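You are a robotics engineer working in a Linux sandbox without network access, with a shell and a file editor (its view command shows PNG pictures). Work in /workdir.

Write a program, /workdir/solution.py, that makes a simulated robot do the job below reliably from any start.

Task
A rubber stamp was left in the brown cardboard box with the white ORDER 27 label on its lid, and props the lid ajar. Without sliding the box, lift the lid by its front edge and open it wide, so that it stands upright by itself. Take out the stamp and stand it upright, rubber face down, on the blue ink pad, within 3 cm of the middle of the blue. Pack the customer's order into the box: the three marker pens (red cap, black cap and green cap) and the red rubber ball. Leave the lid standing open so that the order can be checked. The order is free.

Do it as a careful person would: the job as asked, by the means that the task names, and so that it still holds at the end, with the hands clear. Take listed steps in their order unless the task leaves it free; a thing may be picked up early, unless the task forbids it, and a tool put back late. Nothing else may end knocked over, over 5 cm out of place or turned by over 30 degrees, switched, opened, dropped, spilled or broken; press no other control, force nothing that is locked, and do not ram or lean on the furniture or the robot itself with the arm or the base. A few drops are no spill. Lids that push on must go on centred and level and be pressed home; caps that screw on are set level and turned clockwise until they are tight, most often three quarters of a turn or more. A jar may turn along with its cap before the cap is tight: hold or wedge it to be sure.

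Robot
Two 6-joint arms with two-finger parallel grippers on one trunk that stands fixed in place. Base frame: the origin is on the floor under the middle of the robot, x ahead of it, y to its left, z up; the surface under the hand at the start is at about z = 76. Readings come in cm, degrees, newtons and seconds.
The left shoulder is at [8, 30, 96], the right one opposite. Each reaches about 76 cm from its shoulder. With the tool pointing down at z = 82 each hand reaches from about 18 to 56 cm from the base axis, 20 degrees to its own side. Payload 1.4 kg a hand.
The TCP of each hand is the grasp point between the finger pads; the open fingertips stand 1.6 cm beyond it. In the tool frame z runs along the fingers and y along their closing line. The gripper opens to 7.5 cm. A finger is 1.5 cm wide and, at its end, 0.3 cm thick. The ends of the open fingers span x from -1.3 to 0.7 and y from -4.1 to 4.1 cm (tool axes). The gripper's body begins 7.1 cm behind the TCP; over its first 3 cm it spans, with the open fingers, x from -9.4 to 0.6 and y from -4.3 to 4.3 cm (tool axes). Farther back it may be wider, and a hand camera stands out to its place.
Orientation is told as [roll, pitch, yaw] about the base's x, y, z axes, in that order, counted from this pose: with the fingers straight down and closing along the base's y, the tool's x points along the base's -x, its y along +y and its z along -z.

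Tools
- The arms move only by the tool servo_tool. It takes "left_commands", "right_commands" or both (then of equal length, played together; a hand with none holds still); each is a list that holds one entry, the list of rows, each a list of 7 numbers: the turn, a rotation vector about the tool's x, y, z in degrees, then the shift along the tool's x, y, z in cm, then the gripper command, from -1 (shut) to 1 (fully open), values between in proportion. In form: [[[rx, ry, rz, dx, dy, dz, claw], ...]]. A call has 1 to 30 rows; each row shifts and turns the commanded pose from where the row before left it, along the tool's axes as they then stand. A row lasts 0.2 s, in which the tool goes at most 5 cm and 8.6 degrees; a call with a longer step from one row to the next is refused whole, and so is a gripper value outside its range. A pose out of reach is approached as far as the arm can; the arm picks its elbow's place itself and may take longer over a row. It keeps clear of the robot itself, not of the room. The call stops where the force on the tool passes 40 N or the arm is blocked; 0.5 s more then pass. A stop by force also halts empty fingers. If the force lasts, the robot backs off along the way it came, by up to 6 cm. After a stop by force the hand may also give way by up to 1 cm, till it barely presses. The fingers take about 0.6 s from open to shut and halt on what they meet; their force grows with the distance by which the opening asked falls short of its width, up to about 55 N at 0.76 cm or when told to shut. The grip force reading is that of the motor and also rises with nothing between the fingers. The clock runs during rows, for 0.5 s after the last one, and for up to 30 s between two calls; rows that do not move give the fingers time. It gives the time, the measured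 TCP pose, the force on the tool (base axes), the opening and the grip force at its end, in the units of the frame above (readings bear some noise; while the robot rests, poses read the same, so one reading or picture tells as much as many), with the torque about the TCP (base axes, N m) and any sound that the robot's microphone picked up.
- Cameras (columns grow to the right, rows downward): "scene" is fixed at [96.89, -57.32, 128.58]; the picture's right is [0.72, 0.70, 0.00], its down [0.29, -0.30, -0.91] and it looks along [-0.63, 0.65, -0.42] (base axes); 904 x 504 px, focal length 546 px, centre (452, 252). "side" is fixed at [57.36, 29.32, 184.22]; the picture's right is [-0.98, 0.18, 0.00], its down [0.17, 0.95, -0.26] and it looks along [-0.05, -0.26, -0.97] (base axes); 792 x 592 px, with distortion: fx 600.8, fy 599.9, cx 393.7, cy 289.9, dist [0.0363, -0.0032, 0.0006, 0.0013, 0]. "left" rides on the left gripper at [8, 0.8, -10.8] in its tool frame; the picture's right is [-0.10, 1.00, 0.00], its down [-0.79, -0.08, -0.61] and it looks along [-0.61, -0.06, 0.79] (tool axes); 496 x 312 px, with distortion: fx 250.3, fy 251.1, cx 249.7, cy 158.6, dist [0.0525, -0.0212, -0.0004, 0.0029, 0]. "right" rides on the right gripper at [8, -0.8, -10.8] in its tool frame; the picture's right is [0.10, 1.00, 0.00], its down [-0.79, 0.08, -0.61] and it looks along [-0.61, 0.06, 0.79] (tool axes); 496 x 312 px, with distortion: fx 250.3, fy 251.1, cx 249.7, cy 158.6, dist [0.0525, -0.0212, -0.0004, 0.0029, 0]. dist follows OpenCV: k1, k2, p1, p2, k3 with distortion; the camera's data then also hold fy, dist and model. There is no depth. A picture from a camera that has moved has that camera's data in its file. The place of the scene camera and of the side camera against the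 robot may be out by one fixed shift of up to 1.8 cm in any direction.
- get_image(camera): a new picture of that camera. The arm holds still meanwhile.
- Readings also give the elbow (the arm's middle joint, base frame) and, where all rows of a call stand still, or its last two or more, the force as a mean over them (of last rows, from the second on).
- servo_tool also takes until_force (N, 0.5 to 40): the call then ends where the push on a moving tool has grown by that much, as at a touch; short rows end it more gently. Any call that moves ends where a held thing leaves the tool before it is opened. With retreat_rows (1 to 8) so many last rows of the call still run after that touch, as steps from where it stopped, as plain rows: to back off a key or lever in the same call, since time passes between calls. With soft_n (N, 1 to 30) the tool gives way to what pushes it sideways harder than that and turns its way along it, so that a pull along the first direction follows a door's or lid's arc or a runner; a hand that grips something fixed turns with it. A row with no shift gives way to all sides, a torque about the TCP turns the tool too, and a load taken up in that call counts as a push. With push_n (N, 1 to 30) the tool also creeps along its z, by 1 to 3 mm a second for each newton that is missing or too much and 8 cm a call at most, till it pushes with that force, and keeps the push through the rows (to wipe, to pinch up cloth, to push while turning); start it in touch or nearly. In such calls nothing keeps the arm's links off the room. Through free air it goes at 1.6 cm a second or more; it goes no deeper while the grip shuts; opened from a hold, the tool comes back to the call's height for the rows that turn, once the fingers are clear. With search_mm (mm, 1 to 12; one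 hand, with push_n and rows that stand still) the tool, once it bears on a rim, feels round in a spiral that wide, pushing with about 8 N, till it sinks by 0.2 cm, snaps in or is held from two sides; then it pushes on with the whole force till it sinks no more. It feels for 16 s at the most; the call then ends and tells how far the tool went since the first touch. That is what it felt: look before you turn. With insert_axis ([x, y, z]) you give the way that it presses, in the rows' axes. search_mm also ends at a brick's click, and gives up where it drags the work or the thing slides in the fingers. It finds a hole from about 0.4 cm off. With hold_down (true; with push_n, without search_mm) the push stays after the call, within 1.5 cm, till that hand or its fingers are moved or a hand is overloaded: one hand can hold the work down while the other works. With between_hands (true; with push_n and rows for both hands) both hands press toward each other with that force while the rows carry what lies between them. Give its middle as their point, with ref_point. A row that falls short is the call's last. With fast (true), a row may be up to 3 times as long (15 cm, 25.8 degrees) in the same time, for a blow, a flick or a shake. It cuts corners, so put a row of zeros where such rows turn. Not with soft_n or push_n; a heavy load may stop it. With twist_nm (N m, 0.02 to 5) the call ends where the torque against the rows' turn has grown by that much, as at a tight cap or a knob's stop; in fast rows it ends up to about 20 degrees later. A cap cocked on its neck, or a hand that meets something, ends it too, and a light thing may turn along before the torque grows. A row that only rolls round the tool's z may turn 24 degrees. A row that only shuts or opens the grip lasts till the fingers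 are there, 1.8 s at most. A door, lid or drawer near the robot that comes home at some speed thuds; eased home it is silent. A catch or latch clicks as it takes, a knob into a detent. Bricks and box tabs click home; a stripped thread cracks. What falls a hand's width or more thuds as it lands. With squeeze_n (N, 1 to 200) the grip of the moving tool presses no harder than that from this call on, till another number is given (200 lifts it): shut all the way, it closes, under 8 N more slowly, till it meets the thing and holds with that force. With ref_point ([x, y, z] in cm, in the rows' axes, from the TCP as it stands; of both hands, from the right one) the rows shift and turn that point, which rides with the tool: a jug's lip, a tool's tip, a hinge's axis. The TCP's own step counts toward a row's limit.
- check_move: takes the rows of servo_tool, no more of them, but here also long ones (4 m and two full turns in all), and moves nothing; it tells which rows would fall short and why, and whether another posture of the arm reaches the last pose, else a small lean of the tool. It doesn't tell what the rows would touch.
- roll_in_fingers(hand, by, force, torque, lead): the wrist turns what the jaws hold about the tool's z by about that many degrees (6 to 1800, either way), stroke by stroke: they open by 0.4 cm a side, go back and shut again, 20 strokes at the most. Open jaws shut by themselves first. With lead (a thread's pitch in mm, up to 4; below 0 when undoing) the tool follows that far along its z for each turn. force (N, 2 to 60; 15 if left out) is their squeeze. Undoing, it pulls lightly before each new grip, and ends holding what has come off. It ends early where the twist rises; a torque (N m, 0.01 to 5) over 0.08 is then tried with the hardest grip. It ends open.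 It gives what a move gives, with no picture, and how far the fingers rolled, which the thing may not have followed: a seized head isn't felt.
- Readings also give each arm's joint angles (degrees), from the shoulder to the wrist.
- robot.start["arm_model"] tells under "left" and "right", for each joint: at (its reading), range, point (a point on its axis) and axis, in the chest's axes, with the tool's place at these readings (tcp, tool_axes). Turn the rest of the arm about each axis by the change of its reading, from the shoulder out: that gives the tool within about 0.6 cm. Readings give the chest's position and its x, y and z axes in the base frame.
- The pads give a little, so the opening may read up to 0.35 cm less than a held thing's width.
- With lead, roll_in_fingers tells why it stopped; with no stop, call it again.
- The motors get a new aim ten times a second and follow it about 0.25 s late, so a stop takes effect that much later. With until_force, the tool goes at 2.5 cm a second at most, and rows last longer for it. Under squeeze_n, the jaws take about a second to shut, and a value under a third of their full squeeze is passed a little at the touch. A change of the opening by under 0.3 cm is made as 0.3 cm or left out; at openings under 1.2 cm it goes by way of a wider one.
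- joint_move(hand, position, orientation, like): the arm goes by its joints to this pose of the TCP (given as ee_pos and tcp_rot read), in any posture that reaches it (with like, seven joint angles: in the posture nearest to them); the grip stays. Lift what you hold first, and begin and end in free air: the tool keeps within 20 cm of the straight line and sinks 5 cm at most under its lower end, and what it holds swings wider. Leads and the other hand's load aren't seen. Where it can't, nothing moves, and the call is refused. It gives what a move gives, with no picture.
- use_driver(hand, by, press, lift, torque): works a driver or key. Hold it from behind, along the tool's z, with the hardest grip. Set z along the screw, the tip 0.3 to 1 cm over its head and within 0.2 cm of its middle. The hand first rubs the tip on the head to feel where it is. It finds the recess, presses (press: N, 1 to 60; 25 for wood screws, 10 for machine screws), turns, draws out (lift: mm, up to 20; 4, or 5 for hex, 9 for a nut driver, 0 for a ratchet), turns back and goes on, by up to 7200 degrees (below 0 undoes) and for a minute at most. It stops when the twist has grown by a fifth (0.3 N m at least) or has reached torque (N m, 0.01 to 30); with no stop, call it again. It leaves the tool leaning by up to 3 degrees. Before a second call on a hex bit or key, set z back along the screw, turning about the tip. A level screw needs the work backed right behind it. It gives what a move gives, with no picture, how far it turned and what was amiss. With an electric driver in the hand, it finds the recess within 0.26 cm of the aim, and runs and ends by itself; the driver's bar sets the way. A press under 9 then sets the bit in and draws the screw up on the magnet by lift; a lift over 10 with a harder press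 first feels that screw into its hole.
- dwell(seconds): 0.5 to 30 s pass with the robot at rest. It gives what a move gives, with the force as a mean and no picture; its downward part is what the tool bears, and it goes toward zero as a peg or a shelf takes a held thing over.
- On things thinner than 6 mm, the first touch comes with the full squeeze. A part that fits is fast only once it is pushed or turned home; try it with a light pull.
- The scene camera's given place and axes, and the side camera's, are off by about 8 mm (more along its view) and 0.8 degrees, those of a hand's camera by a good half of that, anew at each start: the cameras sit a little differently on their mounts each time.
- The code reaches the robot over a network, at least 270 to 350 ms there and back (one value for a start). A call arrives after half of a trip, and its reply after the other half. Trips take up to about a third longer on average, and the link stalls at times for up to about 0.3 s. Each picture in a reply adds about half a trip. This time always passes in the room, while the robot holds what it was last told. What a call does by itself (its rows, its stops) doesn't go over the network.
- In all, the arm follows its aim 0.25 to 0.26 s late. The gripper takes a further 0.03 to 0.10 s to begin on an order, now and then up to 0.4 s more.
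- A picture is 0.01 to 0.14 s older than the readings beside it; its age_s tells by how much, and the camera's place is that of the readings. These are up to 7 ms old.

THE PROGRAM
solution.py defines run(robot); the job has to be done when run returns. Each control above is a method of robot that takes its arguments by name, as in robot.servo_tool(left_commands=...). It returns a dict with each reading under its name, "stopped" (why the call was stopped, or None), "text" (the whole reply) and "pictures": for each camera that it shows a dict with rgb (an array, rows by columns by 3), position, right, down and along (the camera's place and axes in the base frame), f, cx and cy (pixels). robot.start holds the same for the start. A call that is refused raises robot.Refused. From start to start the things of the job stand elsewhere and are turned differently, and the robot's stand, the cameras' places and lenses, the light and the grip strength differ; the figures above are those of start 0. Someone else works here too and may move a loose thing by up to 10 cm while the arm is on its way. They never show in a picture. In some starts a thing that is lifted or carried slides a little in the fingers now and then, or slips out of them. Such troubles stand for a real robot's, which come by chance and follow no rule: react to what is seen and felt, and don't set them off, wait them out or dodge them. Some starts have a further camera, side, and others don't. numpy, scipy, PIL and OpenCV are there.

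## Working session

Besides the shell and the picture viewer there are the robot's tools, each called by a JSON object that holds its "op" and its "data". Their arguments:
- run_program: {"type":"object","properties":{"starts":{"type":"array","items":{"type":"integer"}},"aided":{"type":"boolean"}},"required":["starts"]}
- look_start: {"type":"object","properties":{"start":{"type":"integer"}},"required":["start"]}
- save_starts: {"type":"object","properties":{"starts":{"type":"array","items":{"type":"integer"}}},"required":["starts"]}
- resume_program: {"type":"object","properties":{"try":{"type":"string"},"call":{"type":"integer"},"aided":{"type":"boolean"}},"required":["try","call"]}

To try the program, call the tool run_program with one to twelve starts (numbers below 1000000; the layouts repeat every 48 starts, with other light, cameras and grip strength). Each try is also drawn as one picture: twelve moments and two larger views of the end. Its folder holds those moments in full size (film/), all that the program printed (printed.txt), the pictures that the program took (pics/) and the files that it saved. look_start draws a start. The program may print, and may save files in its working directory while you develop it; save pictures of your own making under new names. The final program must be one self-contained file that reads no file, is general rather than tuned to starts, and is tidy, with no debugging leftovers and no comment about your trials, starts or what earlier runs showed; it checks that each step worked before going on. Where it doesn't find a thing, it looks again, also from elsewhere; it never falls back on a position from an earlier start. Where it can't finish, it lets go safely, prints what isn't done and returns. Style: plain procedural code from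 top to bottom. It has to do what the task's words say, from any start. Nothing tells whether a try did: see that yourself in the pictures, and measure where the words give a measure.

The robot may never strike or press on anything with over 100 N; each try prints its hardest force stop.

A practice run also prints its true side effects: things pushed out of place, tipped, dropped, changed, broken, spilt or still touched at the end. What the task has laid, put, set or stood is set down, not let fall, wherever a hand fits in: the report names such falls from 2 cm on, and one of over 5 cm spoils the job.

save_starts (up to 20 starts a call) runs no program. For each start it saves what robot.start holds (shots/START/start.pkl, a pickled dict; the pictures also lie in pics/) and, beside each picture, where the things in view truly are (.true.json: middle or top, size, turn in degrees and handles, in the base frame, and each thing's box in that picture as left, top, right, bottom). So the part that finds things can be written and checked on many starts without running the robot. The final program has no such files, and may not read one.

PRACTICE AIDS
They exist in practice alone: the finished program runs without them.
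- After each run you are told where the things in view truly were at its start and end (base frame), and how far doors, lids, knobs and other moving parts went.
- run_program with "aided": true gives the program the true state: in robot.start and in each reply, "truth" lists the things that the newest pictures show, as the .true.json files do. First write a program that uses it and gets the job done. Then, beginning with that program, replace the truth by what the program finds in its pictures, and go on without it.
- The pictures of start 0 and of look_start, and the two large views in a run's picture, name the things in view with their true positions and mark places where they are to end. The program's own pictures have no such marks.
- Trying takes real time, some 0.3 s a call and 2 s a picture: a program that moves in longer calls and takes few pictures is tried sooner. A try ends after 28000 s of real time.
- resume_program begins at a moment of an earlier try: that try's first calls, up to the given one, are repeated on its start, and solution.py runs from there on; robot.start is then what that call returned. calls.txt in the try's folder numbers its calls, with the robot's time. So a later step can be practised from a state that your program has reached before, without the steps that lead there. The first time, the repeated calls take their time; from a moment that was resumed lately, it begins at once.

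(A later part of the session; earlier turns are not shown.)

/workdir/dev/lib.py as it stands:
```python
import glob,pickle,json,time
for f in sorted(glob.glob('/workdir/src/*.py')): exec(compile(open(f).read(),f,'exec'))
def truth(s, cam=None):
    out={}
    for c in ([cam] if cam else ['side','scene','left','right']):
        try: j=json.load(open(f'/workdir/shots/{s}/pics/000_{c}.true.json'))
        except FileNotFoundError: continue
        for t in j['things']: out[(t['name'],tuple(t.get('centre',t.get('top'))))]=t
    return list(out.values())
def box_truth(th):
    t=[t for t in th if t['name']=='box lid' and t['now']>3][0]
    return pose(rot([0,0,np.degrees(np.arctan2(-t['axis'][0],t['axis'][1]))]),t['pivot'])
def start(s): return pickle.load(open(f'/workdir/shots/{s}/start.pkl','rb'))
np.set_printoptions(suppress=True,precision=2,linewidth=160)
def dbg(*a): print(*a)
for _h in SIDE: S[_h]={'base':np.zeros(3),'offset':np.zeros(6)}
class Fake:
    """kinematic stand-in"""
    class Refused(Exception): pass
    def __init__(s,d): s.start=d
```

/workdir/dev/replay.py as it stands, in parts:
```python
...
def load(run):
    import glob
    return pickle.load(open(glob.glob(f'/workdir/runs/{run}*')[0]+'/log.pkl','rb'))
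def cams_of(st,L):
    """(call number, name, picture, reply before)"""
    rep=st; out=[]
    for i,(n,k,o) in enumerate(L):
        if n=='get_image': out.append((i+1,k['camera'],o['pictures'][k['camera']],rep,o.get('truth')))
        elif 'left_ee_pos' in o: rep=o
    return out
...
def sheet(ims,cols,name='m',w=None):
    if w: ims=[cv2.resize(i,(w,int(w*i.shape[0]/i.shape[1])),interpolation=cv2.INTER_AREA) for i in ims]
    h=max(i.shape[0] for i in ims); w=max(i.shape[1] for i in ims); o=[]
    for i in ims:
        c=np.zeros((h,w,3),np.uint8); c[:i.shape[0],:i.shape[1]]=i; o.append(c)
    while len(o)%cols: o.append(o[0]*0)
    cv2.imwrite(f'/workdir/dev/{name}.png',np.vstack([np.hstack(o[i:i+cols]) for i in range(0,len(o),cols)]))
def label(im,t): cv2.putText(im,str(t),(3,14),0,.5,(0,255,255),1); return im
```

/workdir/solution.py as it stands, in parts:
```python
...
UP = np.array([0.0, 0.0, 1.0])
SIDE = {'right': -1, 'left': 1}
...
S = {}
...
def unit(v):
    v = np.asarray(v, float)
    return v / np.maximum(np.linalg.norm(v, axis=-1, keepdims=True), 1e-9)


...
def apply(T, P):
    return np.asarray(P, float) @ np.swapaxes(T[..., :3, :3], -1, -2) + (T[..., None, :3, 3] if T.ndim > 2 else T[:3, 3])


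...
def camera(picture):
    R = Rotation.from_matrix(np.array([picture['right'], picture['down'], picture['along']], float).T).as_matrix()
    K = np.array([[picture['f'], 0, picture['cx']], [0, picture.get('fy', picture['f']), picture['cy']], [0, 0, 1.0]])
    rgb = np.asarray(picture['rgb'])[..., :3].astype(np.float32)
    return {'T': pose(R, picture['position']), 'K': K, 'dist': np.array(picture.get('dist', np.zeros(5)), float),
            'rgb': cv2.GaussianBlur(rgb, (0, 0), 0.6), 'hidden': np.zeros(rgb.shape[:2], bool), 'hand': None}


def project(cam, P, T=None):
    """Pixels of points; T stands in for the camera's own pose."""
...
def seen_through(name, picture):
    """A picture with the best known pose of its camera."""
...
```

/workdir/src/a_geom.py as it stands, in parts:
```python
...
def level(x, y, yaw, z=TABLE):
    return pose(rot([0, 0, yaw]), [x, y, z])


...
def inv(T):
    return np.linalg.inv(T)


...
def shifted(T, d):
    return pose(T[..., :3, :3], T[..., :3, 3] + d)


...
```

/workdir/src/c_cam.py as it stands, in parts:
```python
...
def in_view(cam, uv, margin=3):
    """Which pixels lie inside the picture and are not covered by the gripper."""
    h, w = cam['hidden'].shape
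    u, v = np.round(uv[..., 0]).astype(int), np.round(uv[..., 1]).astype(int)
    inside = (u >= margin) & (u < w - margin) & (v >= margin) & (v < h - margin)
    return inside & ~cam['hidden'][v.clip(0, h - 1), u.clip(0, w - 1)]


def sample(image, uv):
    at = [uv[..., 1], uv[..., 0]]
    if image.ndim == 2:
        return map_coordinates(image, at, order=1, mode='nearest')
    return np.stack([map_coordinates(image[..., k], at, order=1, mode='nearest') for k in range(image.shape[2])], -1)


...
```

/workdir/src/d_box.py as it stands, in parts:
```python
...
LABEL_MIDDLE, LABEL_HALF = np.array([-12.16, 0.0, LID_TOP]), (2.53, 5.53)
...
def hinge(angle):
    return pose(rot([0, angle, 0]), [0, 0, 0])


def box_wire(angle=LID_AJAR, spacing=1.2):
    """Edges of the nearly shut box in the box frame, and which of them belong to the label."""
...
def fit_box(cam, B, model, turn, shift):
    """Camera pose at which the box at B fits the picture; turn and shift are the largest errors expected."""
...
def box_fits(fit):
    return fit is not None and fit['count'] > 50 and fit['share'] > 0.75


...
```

View /workdir/dev/m.png

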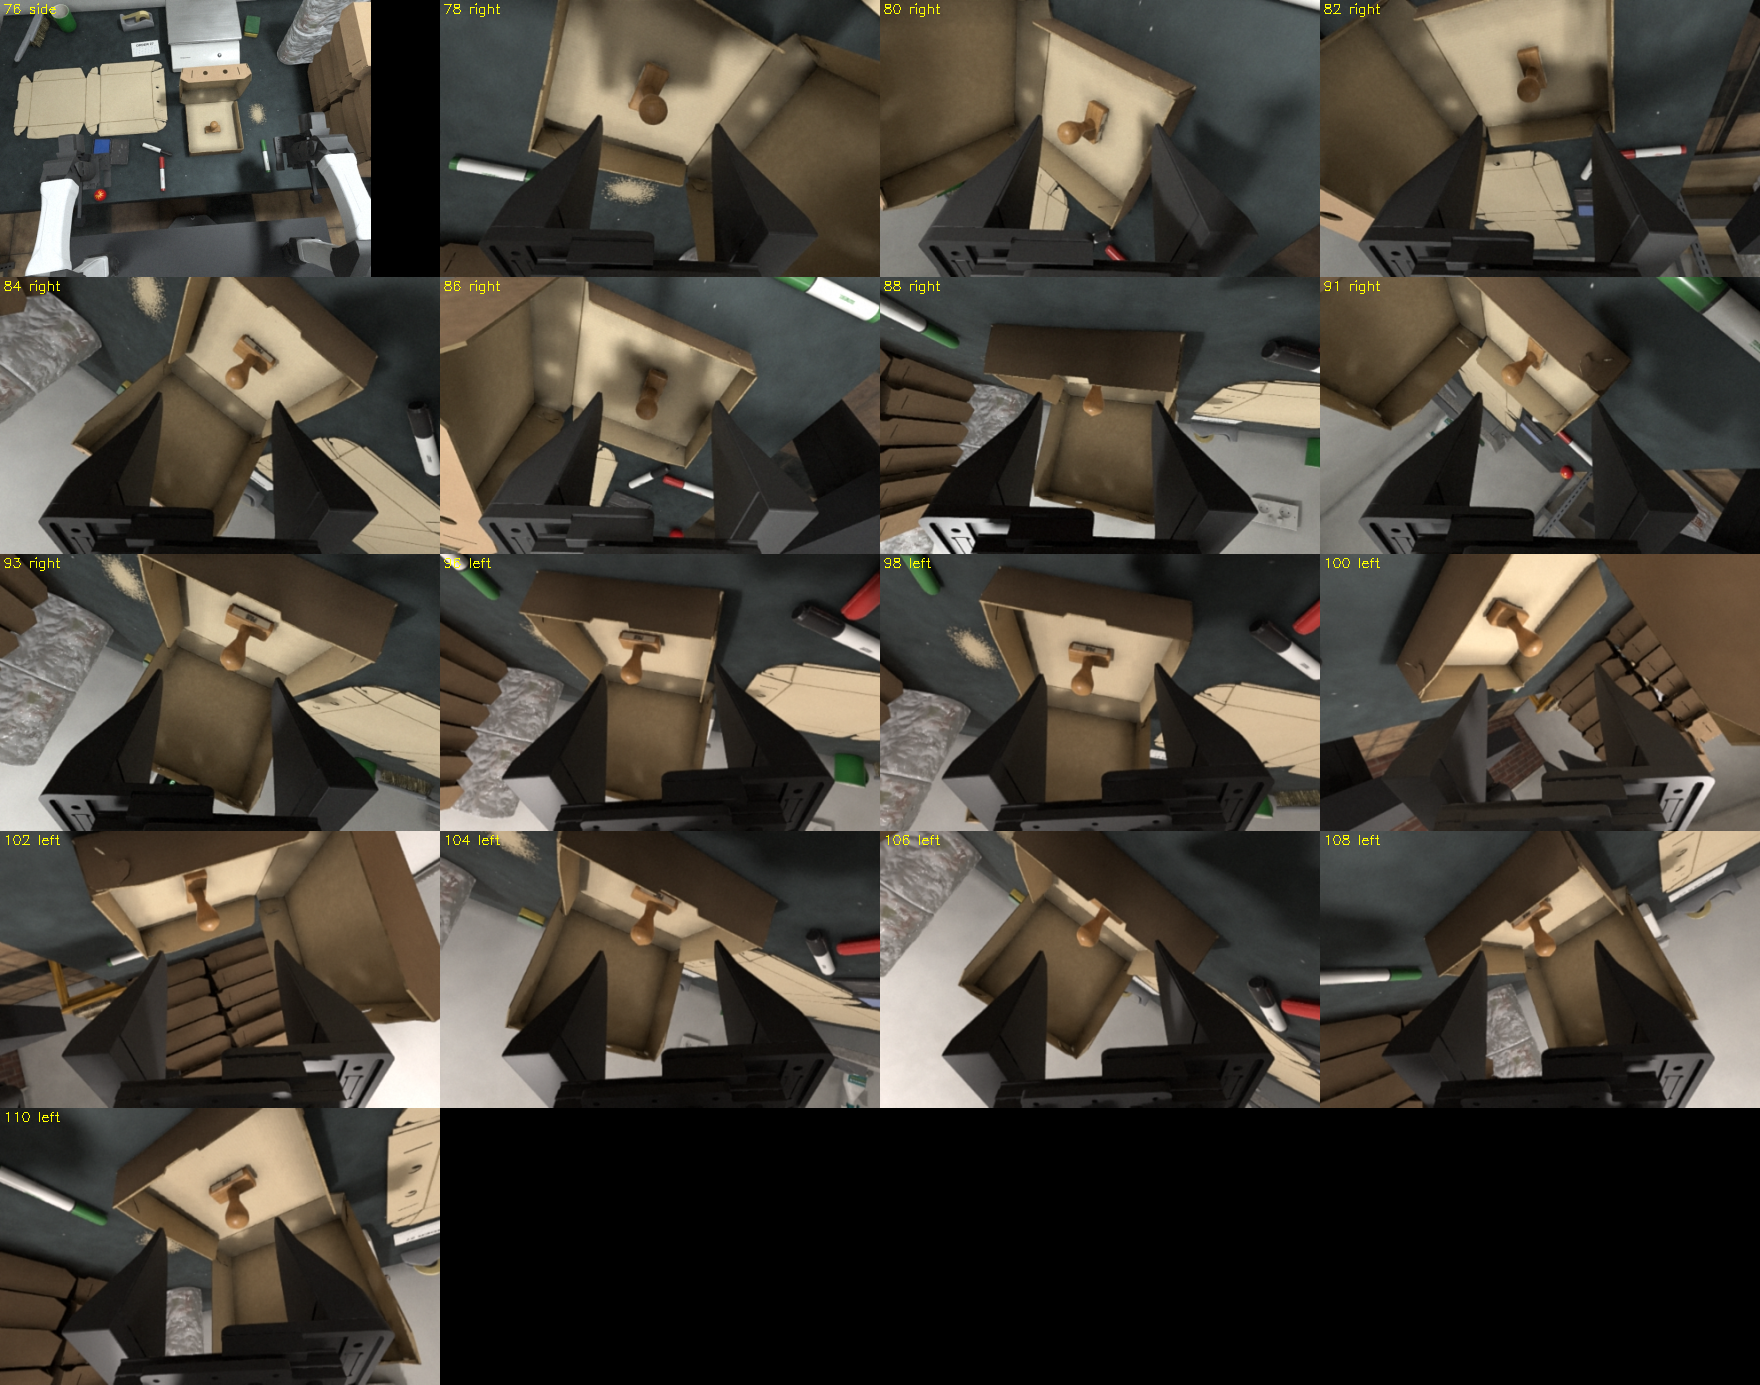

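```bash
cd /workdir; cat > dev/hooks.py <<'E'


# ---- development only
import pickle as _pk, traceback as _tb, time as _tm
_LOG = []; _OUT = []; _CAMS = []
np.set_printoptions(suppress=True, precision=2, linewidth=200)
def dbg(*a):
    _OUT.append('[%d %.0fs] ' % (len(_LOG), S['reply']['time']) + ' '.join(str(round(x, 2) if isinstance(x, float) else x) for x in a).replace('np.float64', '').replace('np.int64', ''))
class _Rec:
    def __init__(s, r): s.r = r; s.start = r.start; s.Refused = r.Refused
    def __getattr__(s, n):
        def call(**k):
            out = getattr(s.r, n)(**k)
            _LOG.append((n, k, dict(out)))
            if out.get('stopped'): dbg('STOPPED', out['stopped'])
            for l in out['text'].split('\n'):
                if 'sound' in l.lower() or 'heard' in l.lower(): dbg('SOUND', l)
            return out
        return call
def _state():
    o = {k: v for k, v in S.items() if k not in ('robot', 'views', 'reply')}
    for h in SIDE: o[h] = {k: v for k, v in S[h].items() if k not in ('pictures', 'lens')}
    return _pk.dumps(o)
_look = look
def look(name):
    cam = _look(name); _CAMS.append((len(_LOG), _state())); return cam
_run = run
def run(robot):
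    t = _tm.process_time()
    try: _run(_Rec(robot))
    except Exception:
        _OUT.append(_tb.format_exc()); print(_tb.format_exc()[-600:])
    _OUT.append('cpu %.0f' % (_tm.process_time() - t))
    open('out.txt', 'w').write('\n'.join(_OUT) + '\n')
    _pk.dump((dict(robot.start), _LOG), open('log.pkl', 'wb'))
    _pk.dump(dict(_CAMS), open('states.pkl', 'wb'))
E
cat >> dev/replay.py <<'E'
class Run:
    def __init__(s,run):
        import glob
        s.dir=glob.glob(f'/workdir/runs/{run}*')[0]; s.st,s.L=pickle.load(open(s.dir+'/log.pkl','rb')); s.states=pickle.load(open(s.dir+'/states.pkl','rb'))
        s.pics={c[0]:c for c in cams_of(s.st,s.L)}; s.start=int(s.dir.split('start')[-1]); s.lens={h:camera(s.st['pictures'][h]) for h in SIDE}
    def cam(s,n):
        S.clear(); S.update(pickle.loads(s.states[n])); _,name,pic,rep,s.truth=s.pics[n]; S['reply']=rep
        for h in SIDE: S[h]['lens']=s.lens[h]
        return seen_through(name,pic)
def rerun(run):
    """Rebuild states.pkl of an older run by feeding it its logged replies."""
    import glob,os
    d=glob.glob(f'/workdir/runs/{run}*')[0]; st,L=load(run); g={}
    exec(open(d+'/solution.py').read().split('# ---- development only')[0]+open('/workdir/dev/hooks.py').read(),g)
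    class R:
        start=st; Refused=Exception; i=0
        def __getattr__(s,n):
            def f(**k): s.i+=1; return L[s.i-1][2]
            return f
    os.chdir(d); g['run'](R())
E
python3 -c "
exec(open('/workdir/dev/replay.py').read()); rerun('009')"; cat > dev/t6.py <<'E'
exec(open('/workdir/dev/replay.py').read())
R=Run('009'); ims=[]
def rect(cam,o,a,b,na,nb,k=25):
    P=o+np.arange(na*k)[None,:,None]/k*a+np.arange(nb*k)[:,None,None]/k*b
    uv=project(cam,P.reshape(-1,3)).reshape(P.shape[0],P.shape[1],2).astype(np.float32)
    im=(255*(cv2.remap(cam['rgb'],uv[...,0],uv[...,1],cv2.INTER_CUBIC).clip(0,255)/255)**.8)[...,::-1].astype(np.uint8).copy()
    for i in range(0,na):
        for j in range(0,nb): cv2.circle(im,(i*k,j*k),1,(255,0,0) if (i%5 or j%5) else (0,0,255),-1)
    return im
for n in (93,96,98,110,100,102):
    c=R.cam(n); B=S['box']; p=apply(B,[-12.7,0,0.1]); a=unit(np.cross(p-c['T'][:3,3],UP))
    ims.append(label(rect(c,p-5*a+10*UP,a,-UP,10,12,28),n))
sheet(ims,6)
st=start(0); top=[]
for s,nm in((0,'left'),(0,'right'),(5,'left'),(7,'right')):
    c=camera(start(s)['pictures'][nm]); top.append(cv2.resize(c['rgb'][...,::-1].astype(np.uint8),(420,264)))
cv2.imwrite('/workdir/dev/m.png',np.vstack([cv2.imread('/workdir/dev/m.png'),np.hstack(top)]))
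c=R.cam(76); t=[rect(c,np.array(o),np.array([1.,0,0]),np.array([0,-1.,0]),w,13,24) for o,w in (([27,21,76.9],28),([31,-23.5,76.9],21),([38,43,77.4],21))]
cv2.imwrite('/workdir/dev/m.png',np.vstack([cv2.imread('/workdir/dev/m.png'),np.hstack(t)]))
E
python3 dev/t6.py
```

```text
(no output)
```

View /workdir/dev/m.png

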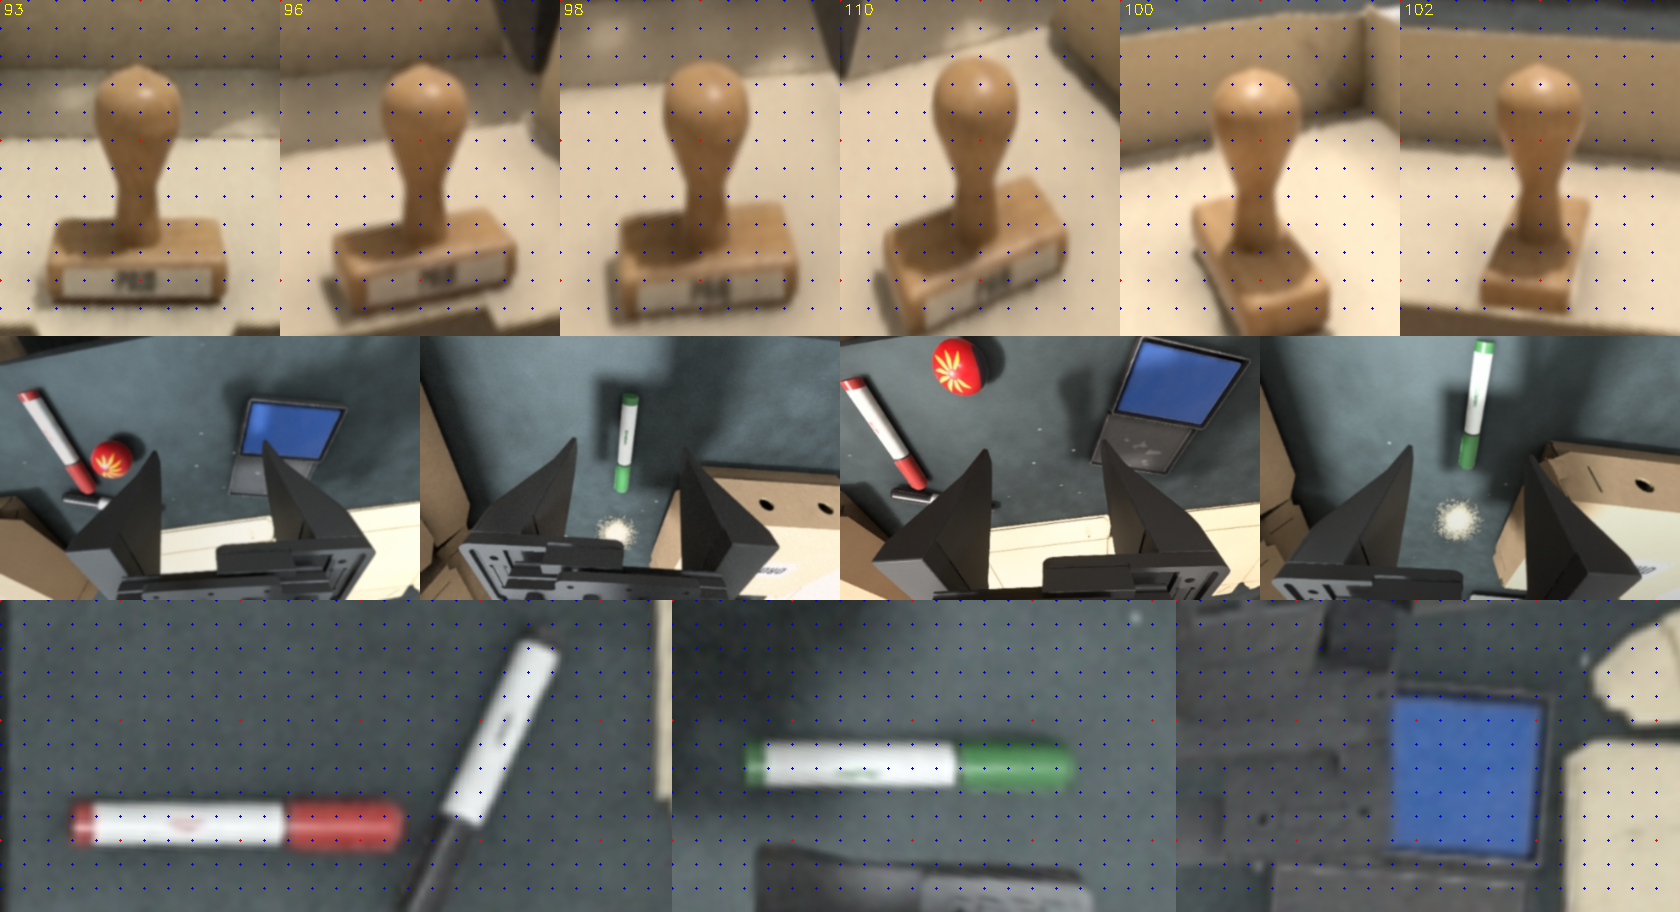

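```bash
cd /workdir; cat > dev/t7.py <<'E'
exec(open('/workdir/dev/replay.py').read())
# true poses of all fixed cameras
out={}
for s in range(48):
    st=start(s); B=box_truth(truth(s))
    for n in('scene','side'):
        c=camera(st['pictures'][n]); f=fit_box(c,B,box_wire(),3,4)
        if not box_fits(f): print('bad',s,n,f and (f['count'],f['share']))
        out[s,n]=f['T']
pickle.dump(out,open('/workdir/dev/fixedT.pkl','wb'))
D={}
def add(k,c,P,q=None):
    uv=project(c,np.atleast_2d(P))
    if in_view(c,uv).all():
        L=np.log(sample(c['rgb'],uv)+12); L=np.median(L,0) if q is None else L[np.argsort(L.sum(1))[int(q*len(L))]]
        D.setdefault(k,[]).append([L[0]-L[1],L[2]-L[1],L[1]]); return L
for (s,n),T in out.items():
    c=camera(start(s)['pictures'][n]); c['T']=T; B=box_truth(truth(s))
    g=np.stack(np.meshgrid(np.linspace(-2,2,9),np.linspace(-5,5,15),0),-1).reshape(-1,3)
    add('label',c,apply(B@hinge(7.7),LABEL_MIDDLE+g),.8); add('card',c,apply(B@hinge(7.7),LABEL_MIDDLE+g-[7,0,0])); add('table',c,apply(B,[-28,0,0]+g))
    for t in truth(s,n):
        if t['name']=='marker pen':
            A=level(*t['centre'][:2],t['yaw'],76.9); y=apply(inv(B),t['centre'])[1]; k='green' if y<0 else 'red' if y<23 else 'black'
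            add('barrel',c,apply(A,[[x,0,0] for x in (-4,-3,-1,0,1)])); add(k,c,apply(A,[[x,0,0] for x in (3,4,5,6)]))
        if t['name']=='rubber ball': add('ball',c,np.array(t['centre'])+np.random.uniform(-1,1,(30,3)))
        if t['name']=='ink pad' and 'top' in t: add('pad',c,np.array(t['top'])+np.random.uniform(-1,1,(30,3))*[2,2,0])
R=Run('009')
for n in R.states:
    if n>74:
        c=R.cam(n); B=S['box']; add('knob',c,apply(B,[-12.7,0,6.2]+np.random.uniform(-.7,.7,(30,3)))); add('neck',c,apply(B,[[-12.7,0,3.9]]));add('floor',c,apply(B,[-8,0,.1]+np.random.uniform(-4,4,(30,3))*[1,2,0])); add('lidin',c,apply(B@hinge(82),[-12,0,6]+np.random.uniform(-4,4,(30,3))*[1,2,0]))
for k,v in D.items(): print(k,len(v),*[np.quantile(np.array(v)[:,i],[.03,.2,.5,.8,.97]) for i in range(3)])
E
python3 dev/t7.py
```

```text
bad 19 scene (np.int64(114), np.float64(0.75))
label 96 [-0.03 -0.01  0.    0.01  0.04] [-0.06 -0.02 -0.    0.    0.01] [5.42 5.52 5.57 5.58 5.58]
card 96 [0.1  0.13 0.15 0.17 0.2 ] [-0.27 -0.23 -0.21 -0.19 -0.14] [5.1  5.15 5.23 5.28 5.42]
table 96 [-0.15 -0.12 -0.08  0.08  0.19] [-0.23 -0.13 -0.01  0.03  0.06] [4.28 4.44 4.59 4.74 5.29]
pad 96 [-0.45 -0.4  -0.28 -0.17 -0.03] [0.01 0.32 0.44 0.53 0.56] [4.07 4.29 4.52 4.7  4.91]
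barrel 288 [-0.06 -0.02 -0.    0.02  0.13] [-0.19 -0.05 -0.02  0.    0.03] [4.9  5.17 5.43 5.53 5.58]
red 96 [0.37 0.55 0.68 0.89 0.95] [-0.13 -0.06 -0.03  0.    0.03] [3.77 4.26 4.69 4.85 5.02]
black 96 [-0.04 -0.02  0.01  0.04  0.12] [-0.19 -0.03 -0.01  0.02  0.06] [3.88 4.11 4.42 4.55 5.18]
green 95 [-0.5  -0.36 -0.29  0.14  0.19] [-0.41 -0.34 -0.27 -0.2  -0.02] [3.8  4.61 5.06 5.23 5.37]
ball 96 [0.1  0.51 0.67 1.2  1.3 ] [-0.77 -0.64 -0.1   0.03  0.1 ] [3.62 3.87 4.63 4.91 5.14]
knob 18 [0.2  0.26 0.31 0.34 0.36] [-0.49 -0.45 -0.44 -0.39 -0.3 ] [4.34 4.5  4.66 4.81 5.07]
neck 18 [0.21 0.33 0.37 0.4  0.42] [-0.56 -0.53 -0.51 -0.47 -0.32] [4.17 4.28 4.34 4.4  4.84]
floor 12 [0.06 0.09 0.12 0.13 0.19] [-0.26 -0.19 -0.19 -0.18 -0.17] [3.98 5.1  5.28 5.31 5.35]
lidin 5 [0.13 0.14 0.15 0.16 0.18] [-0.3  -0.29 -0.27 -0.25 -0.2 ] [4.54 4.56 4.62 4.78 5.16]
```

```bash
cd /workdir; cat > dev/t8.py <<'E'
exec(open('/workdir/dev/replay.py').read())
R=Run('009'); ims=[]
def rect(cam,T,o,a,b,na,nb,k=25):
    P=np.array(o)+np.arange(na*k)[None,:,None]/k*np.array(a)+np.arange(nb*k)[:,None,None]/k*np.array(b)
    uv=project(cam,apply(T,P.reshape(-1,3))).reshape(P.shape[0],P.shape[1],2).astype(np.float32)
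    im=(255*(cv2.remap(cam['rgb'],uv[...,0],uv[...,1],cv2.INTER_CUBIC).clip(0,255)/255)**.7)[...,::-1].astype(np.uint8).copy()
    for i in range(0,na):
        for j in range(0,nb): cv2.circle(im,(i*k,j*k),1,(255,0,0) if (i%5 or j%5) else (0,0,255),-1)
    return im
def cam(n):
    c=R.cam(n); return c,shifted(S['box'],[-.1,-.05,0])
for n in (88,98):
    c,B=cam(n); ims.append(label(rect(c,B,[-23.4,15,10],[0,-1,0],[0,0,-1],30,12,19),n))
c,B=cam(78); ims.append(label(rect(c,B,[-23.4,15,10],[0,-1,0],[0,0,-1],30,12,19),78))
for n,k in ((78,-1),(86,1),(100,-1),(102,1),(91,-1),(82,1)):
    c,B=cam(n); ims.append(label(rect(c,B,[-25,k*10.9,10],[1,0,0],[0,0,-1],30,12,19),n))
for n in (78,80,82):
    c,B=cam(n); ims.append(label(rect(c,B,[-25,15,.1],[0,-1,0],[1,0,0],30,28,19),n))
a=np.vstack([np.hstack(ims[i:i+3]) for i in range(0,12,3)]); cv2.imwrite('dev/m.png',a)
E
python3 dev/t8.py
```

```text
(no output)
```

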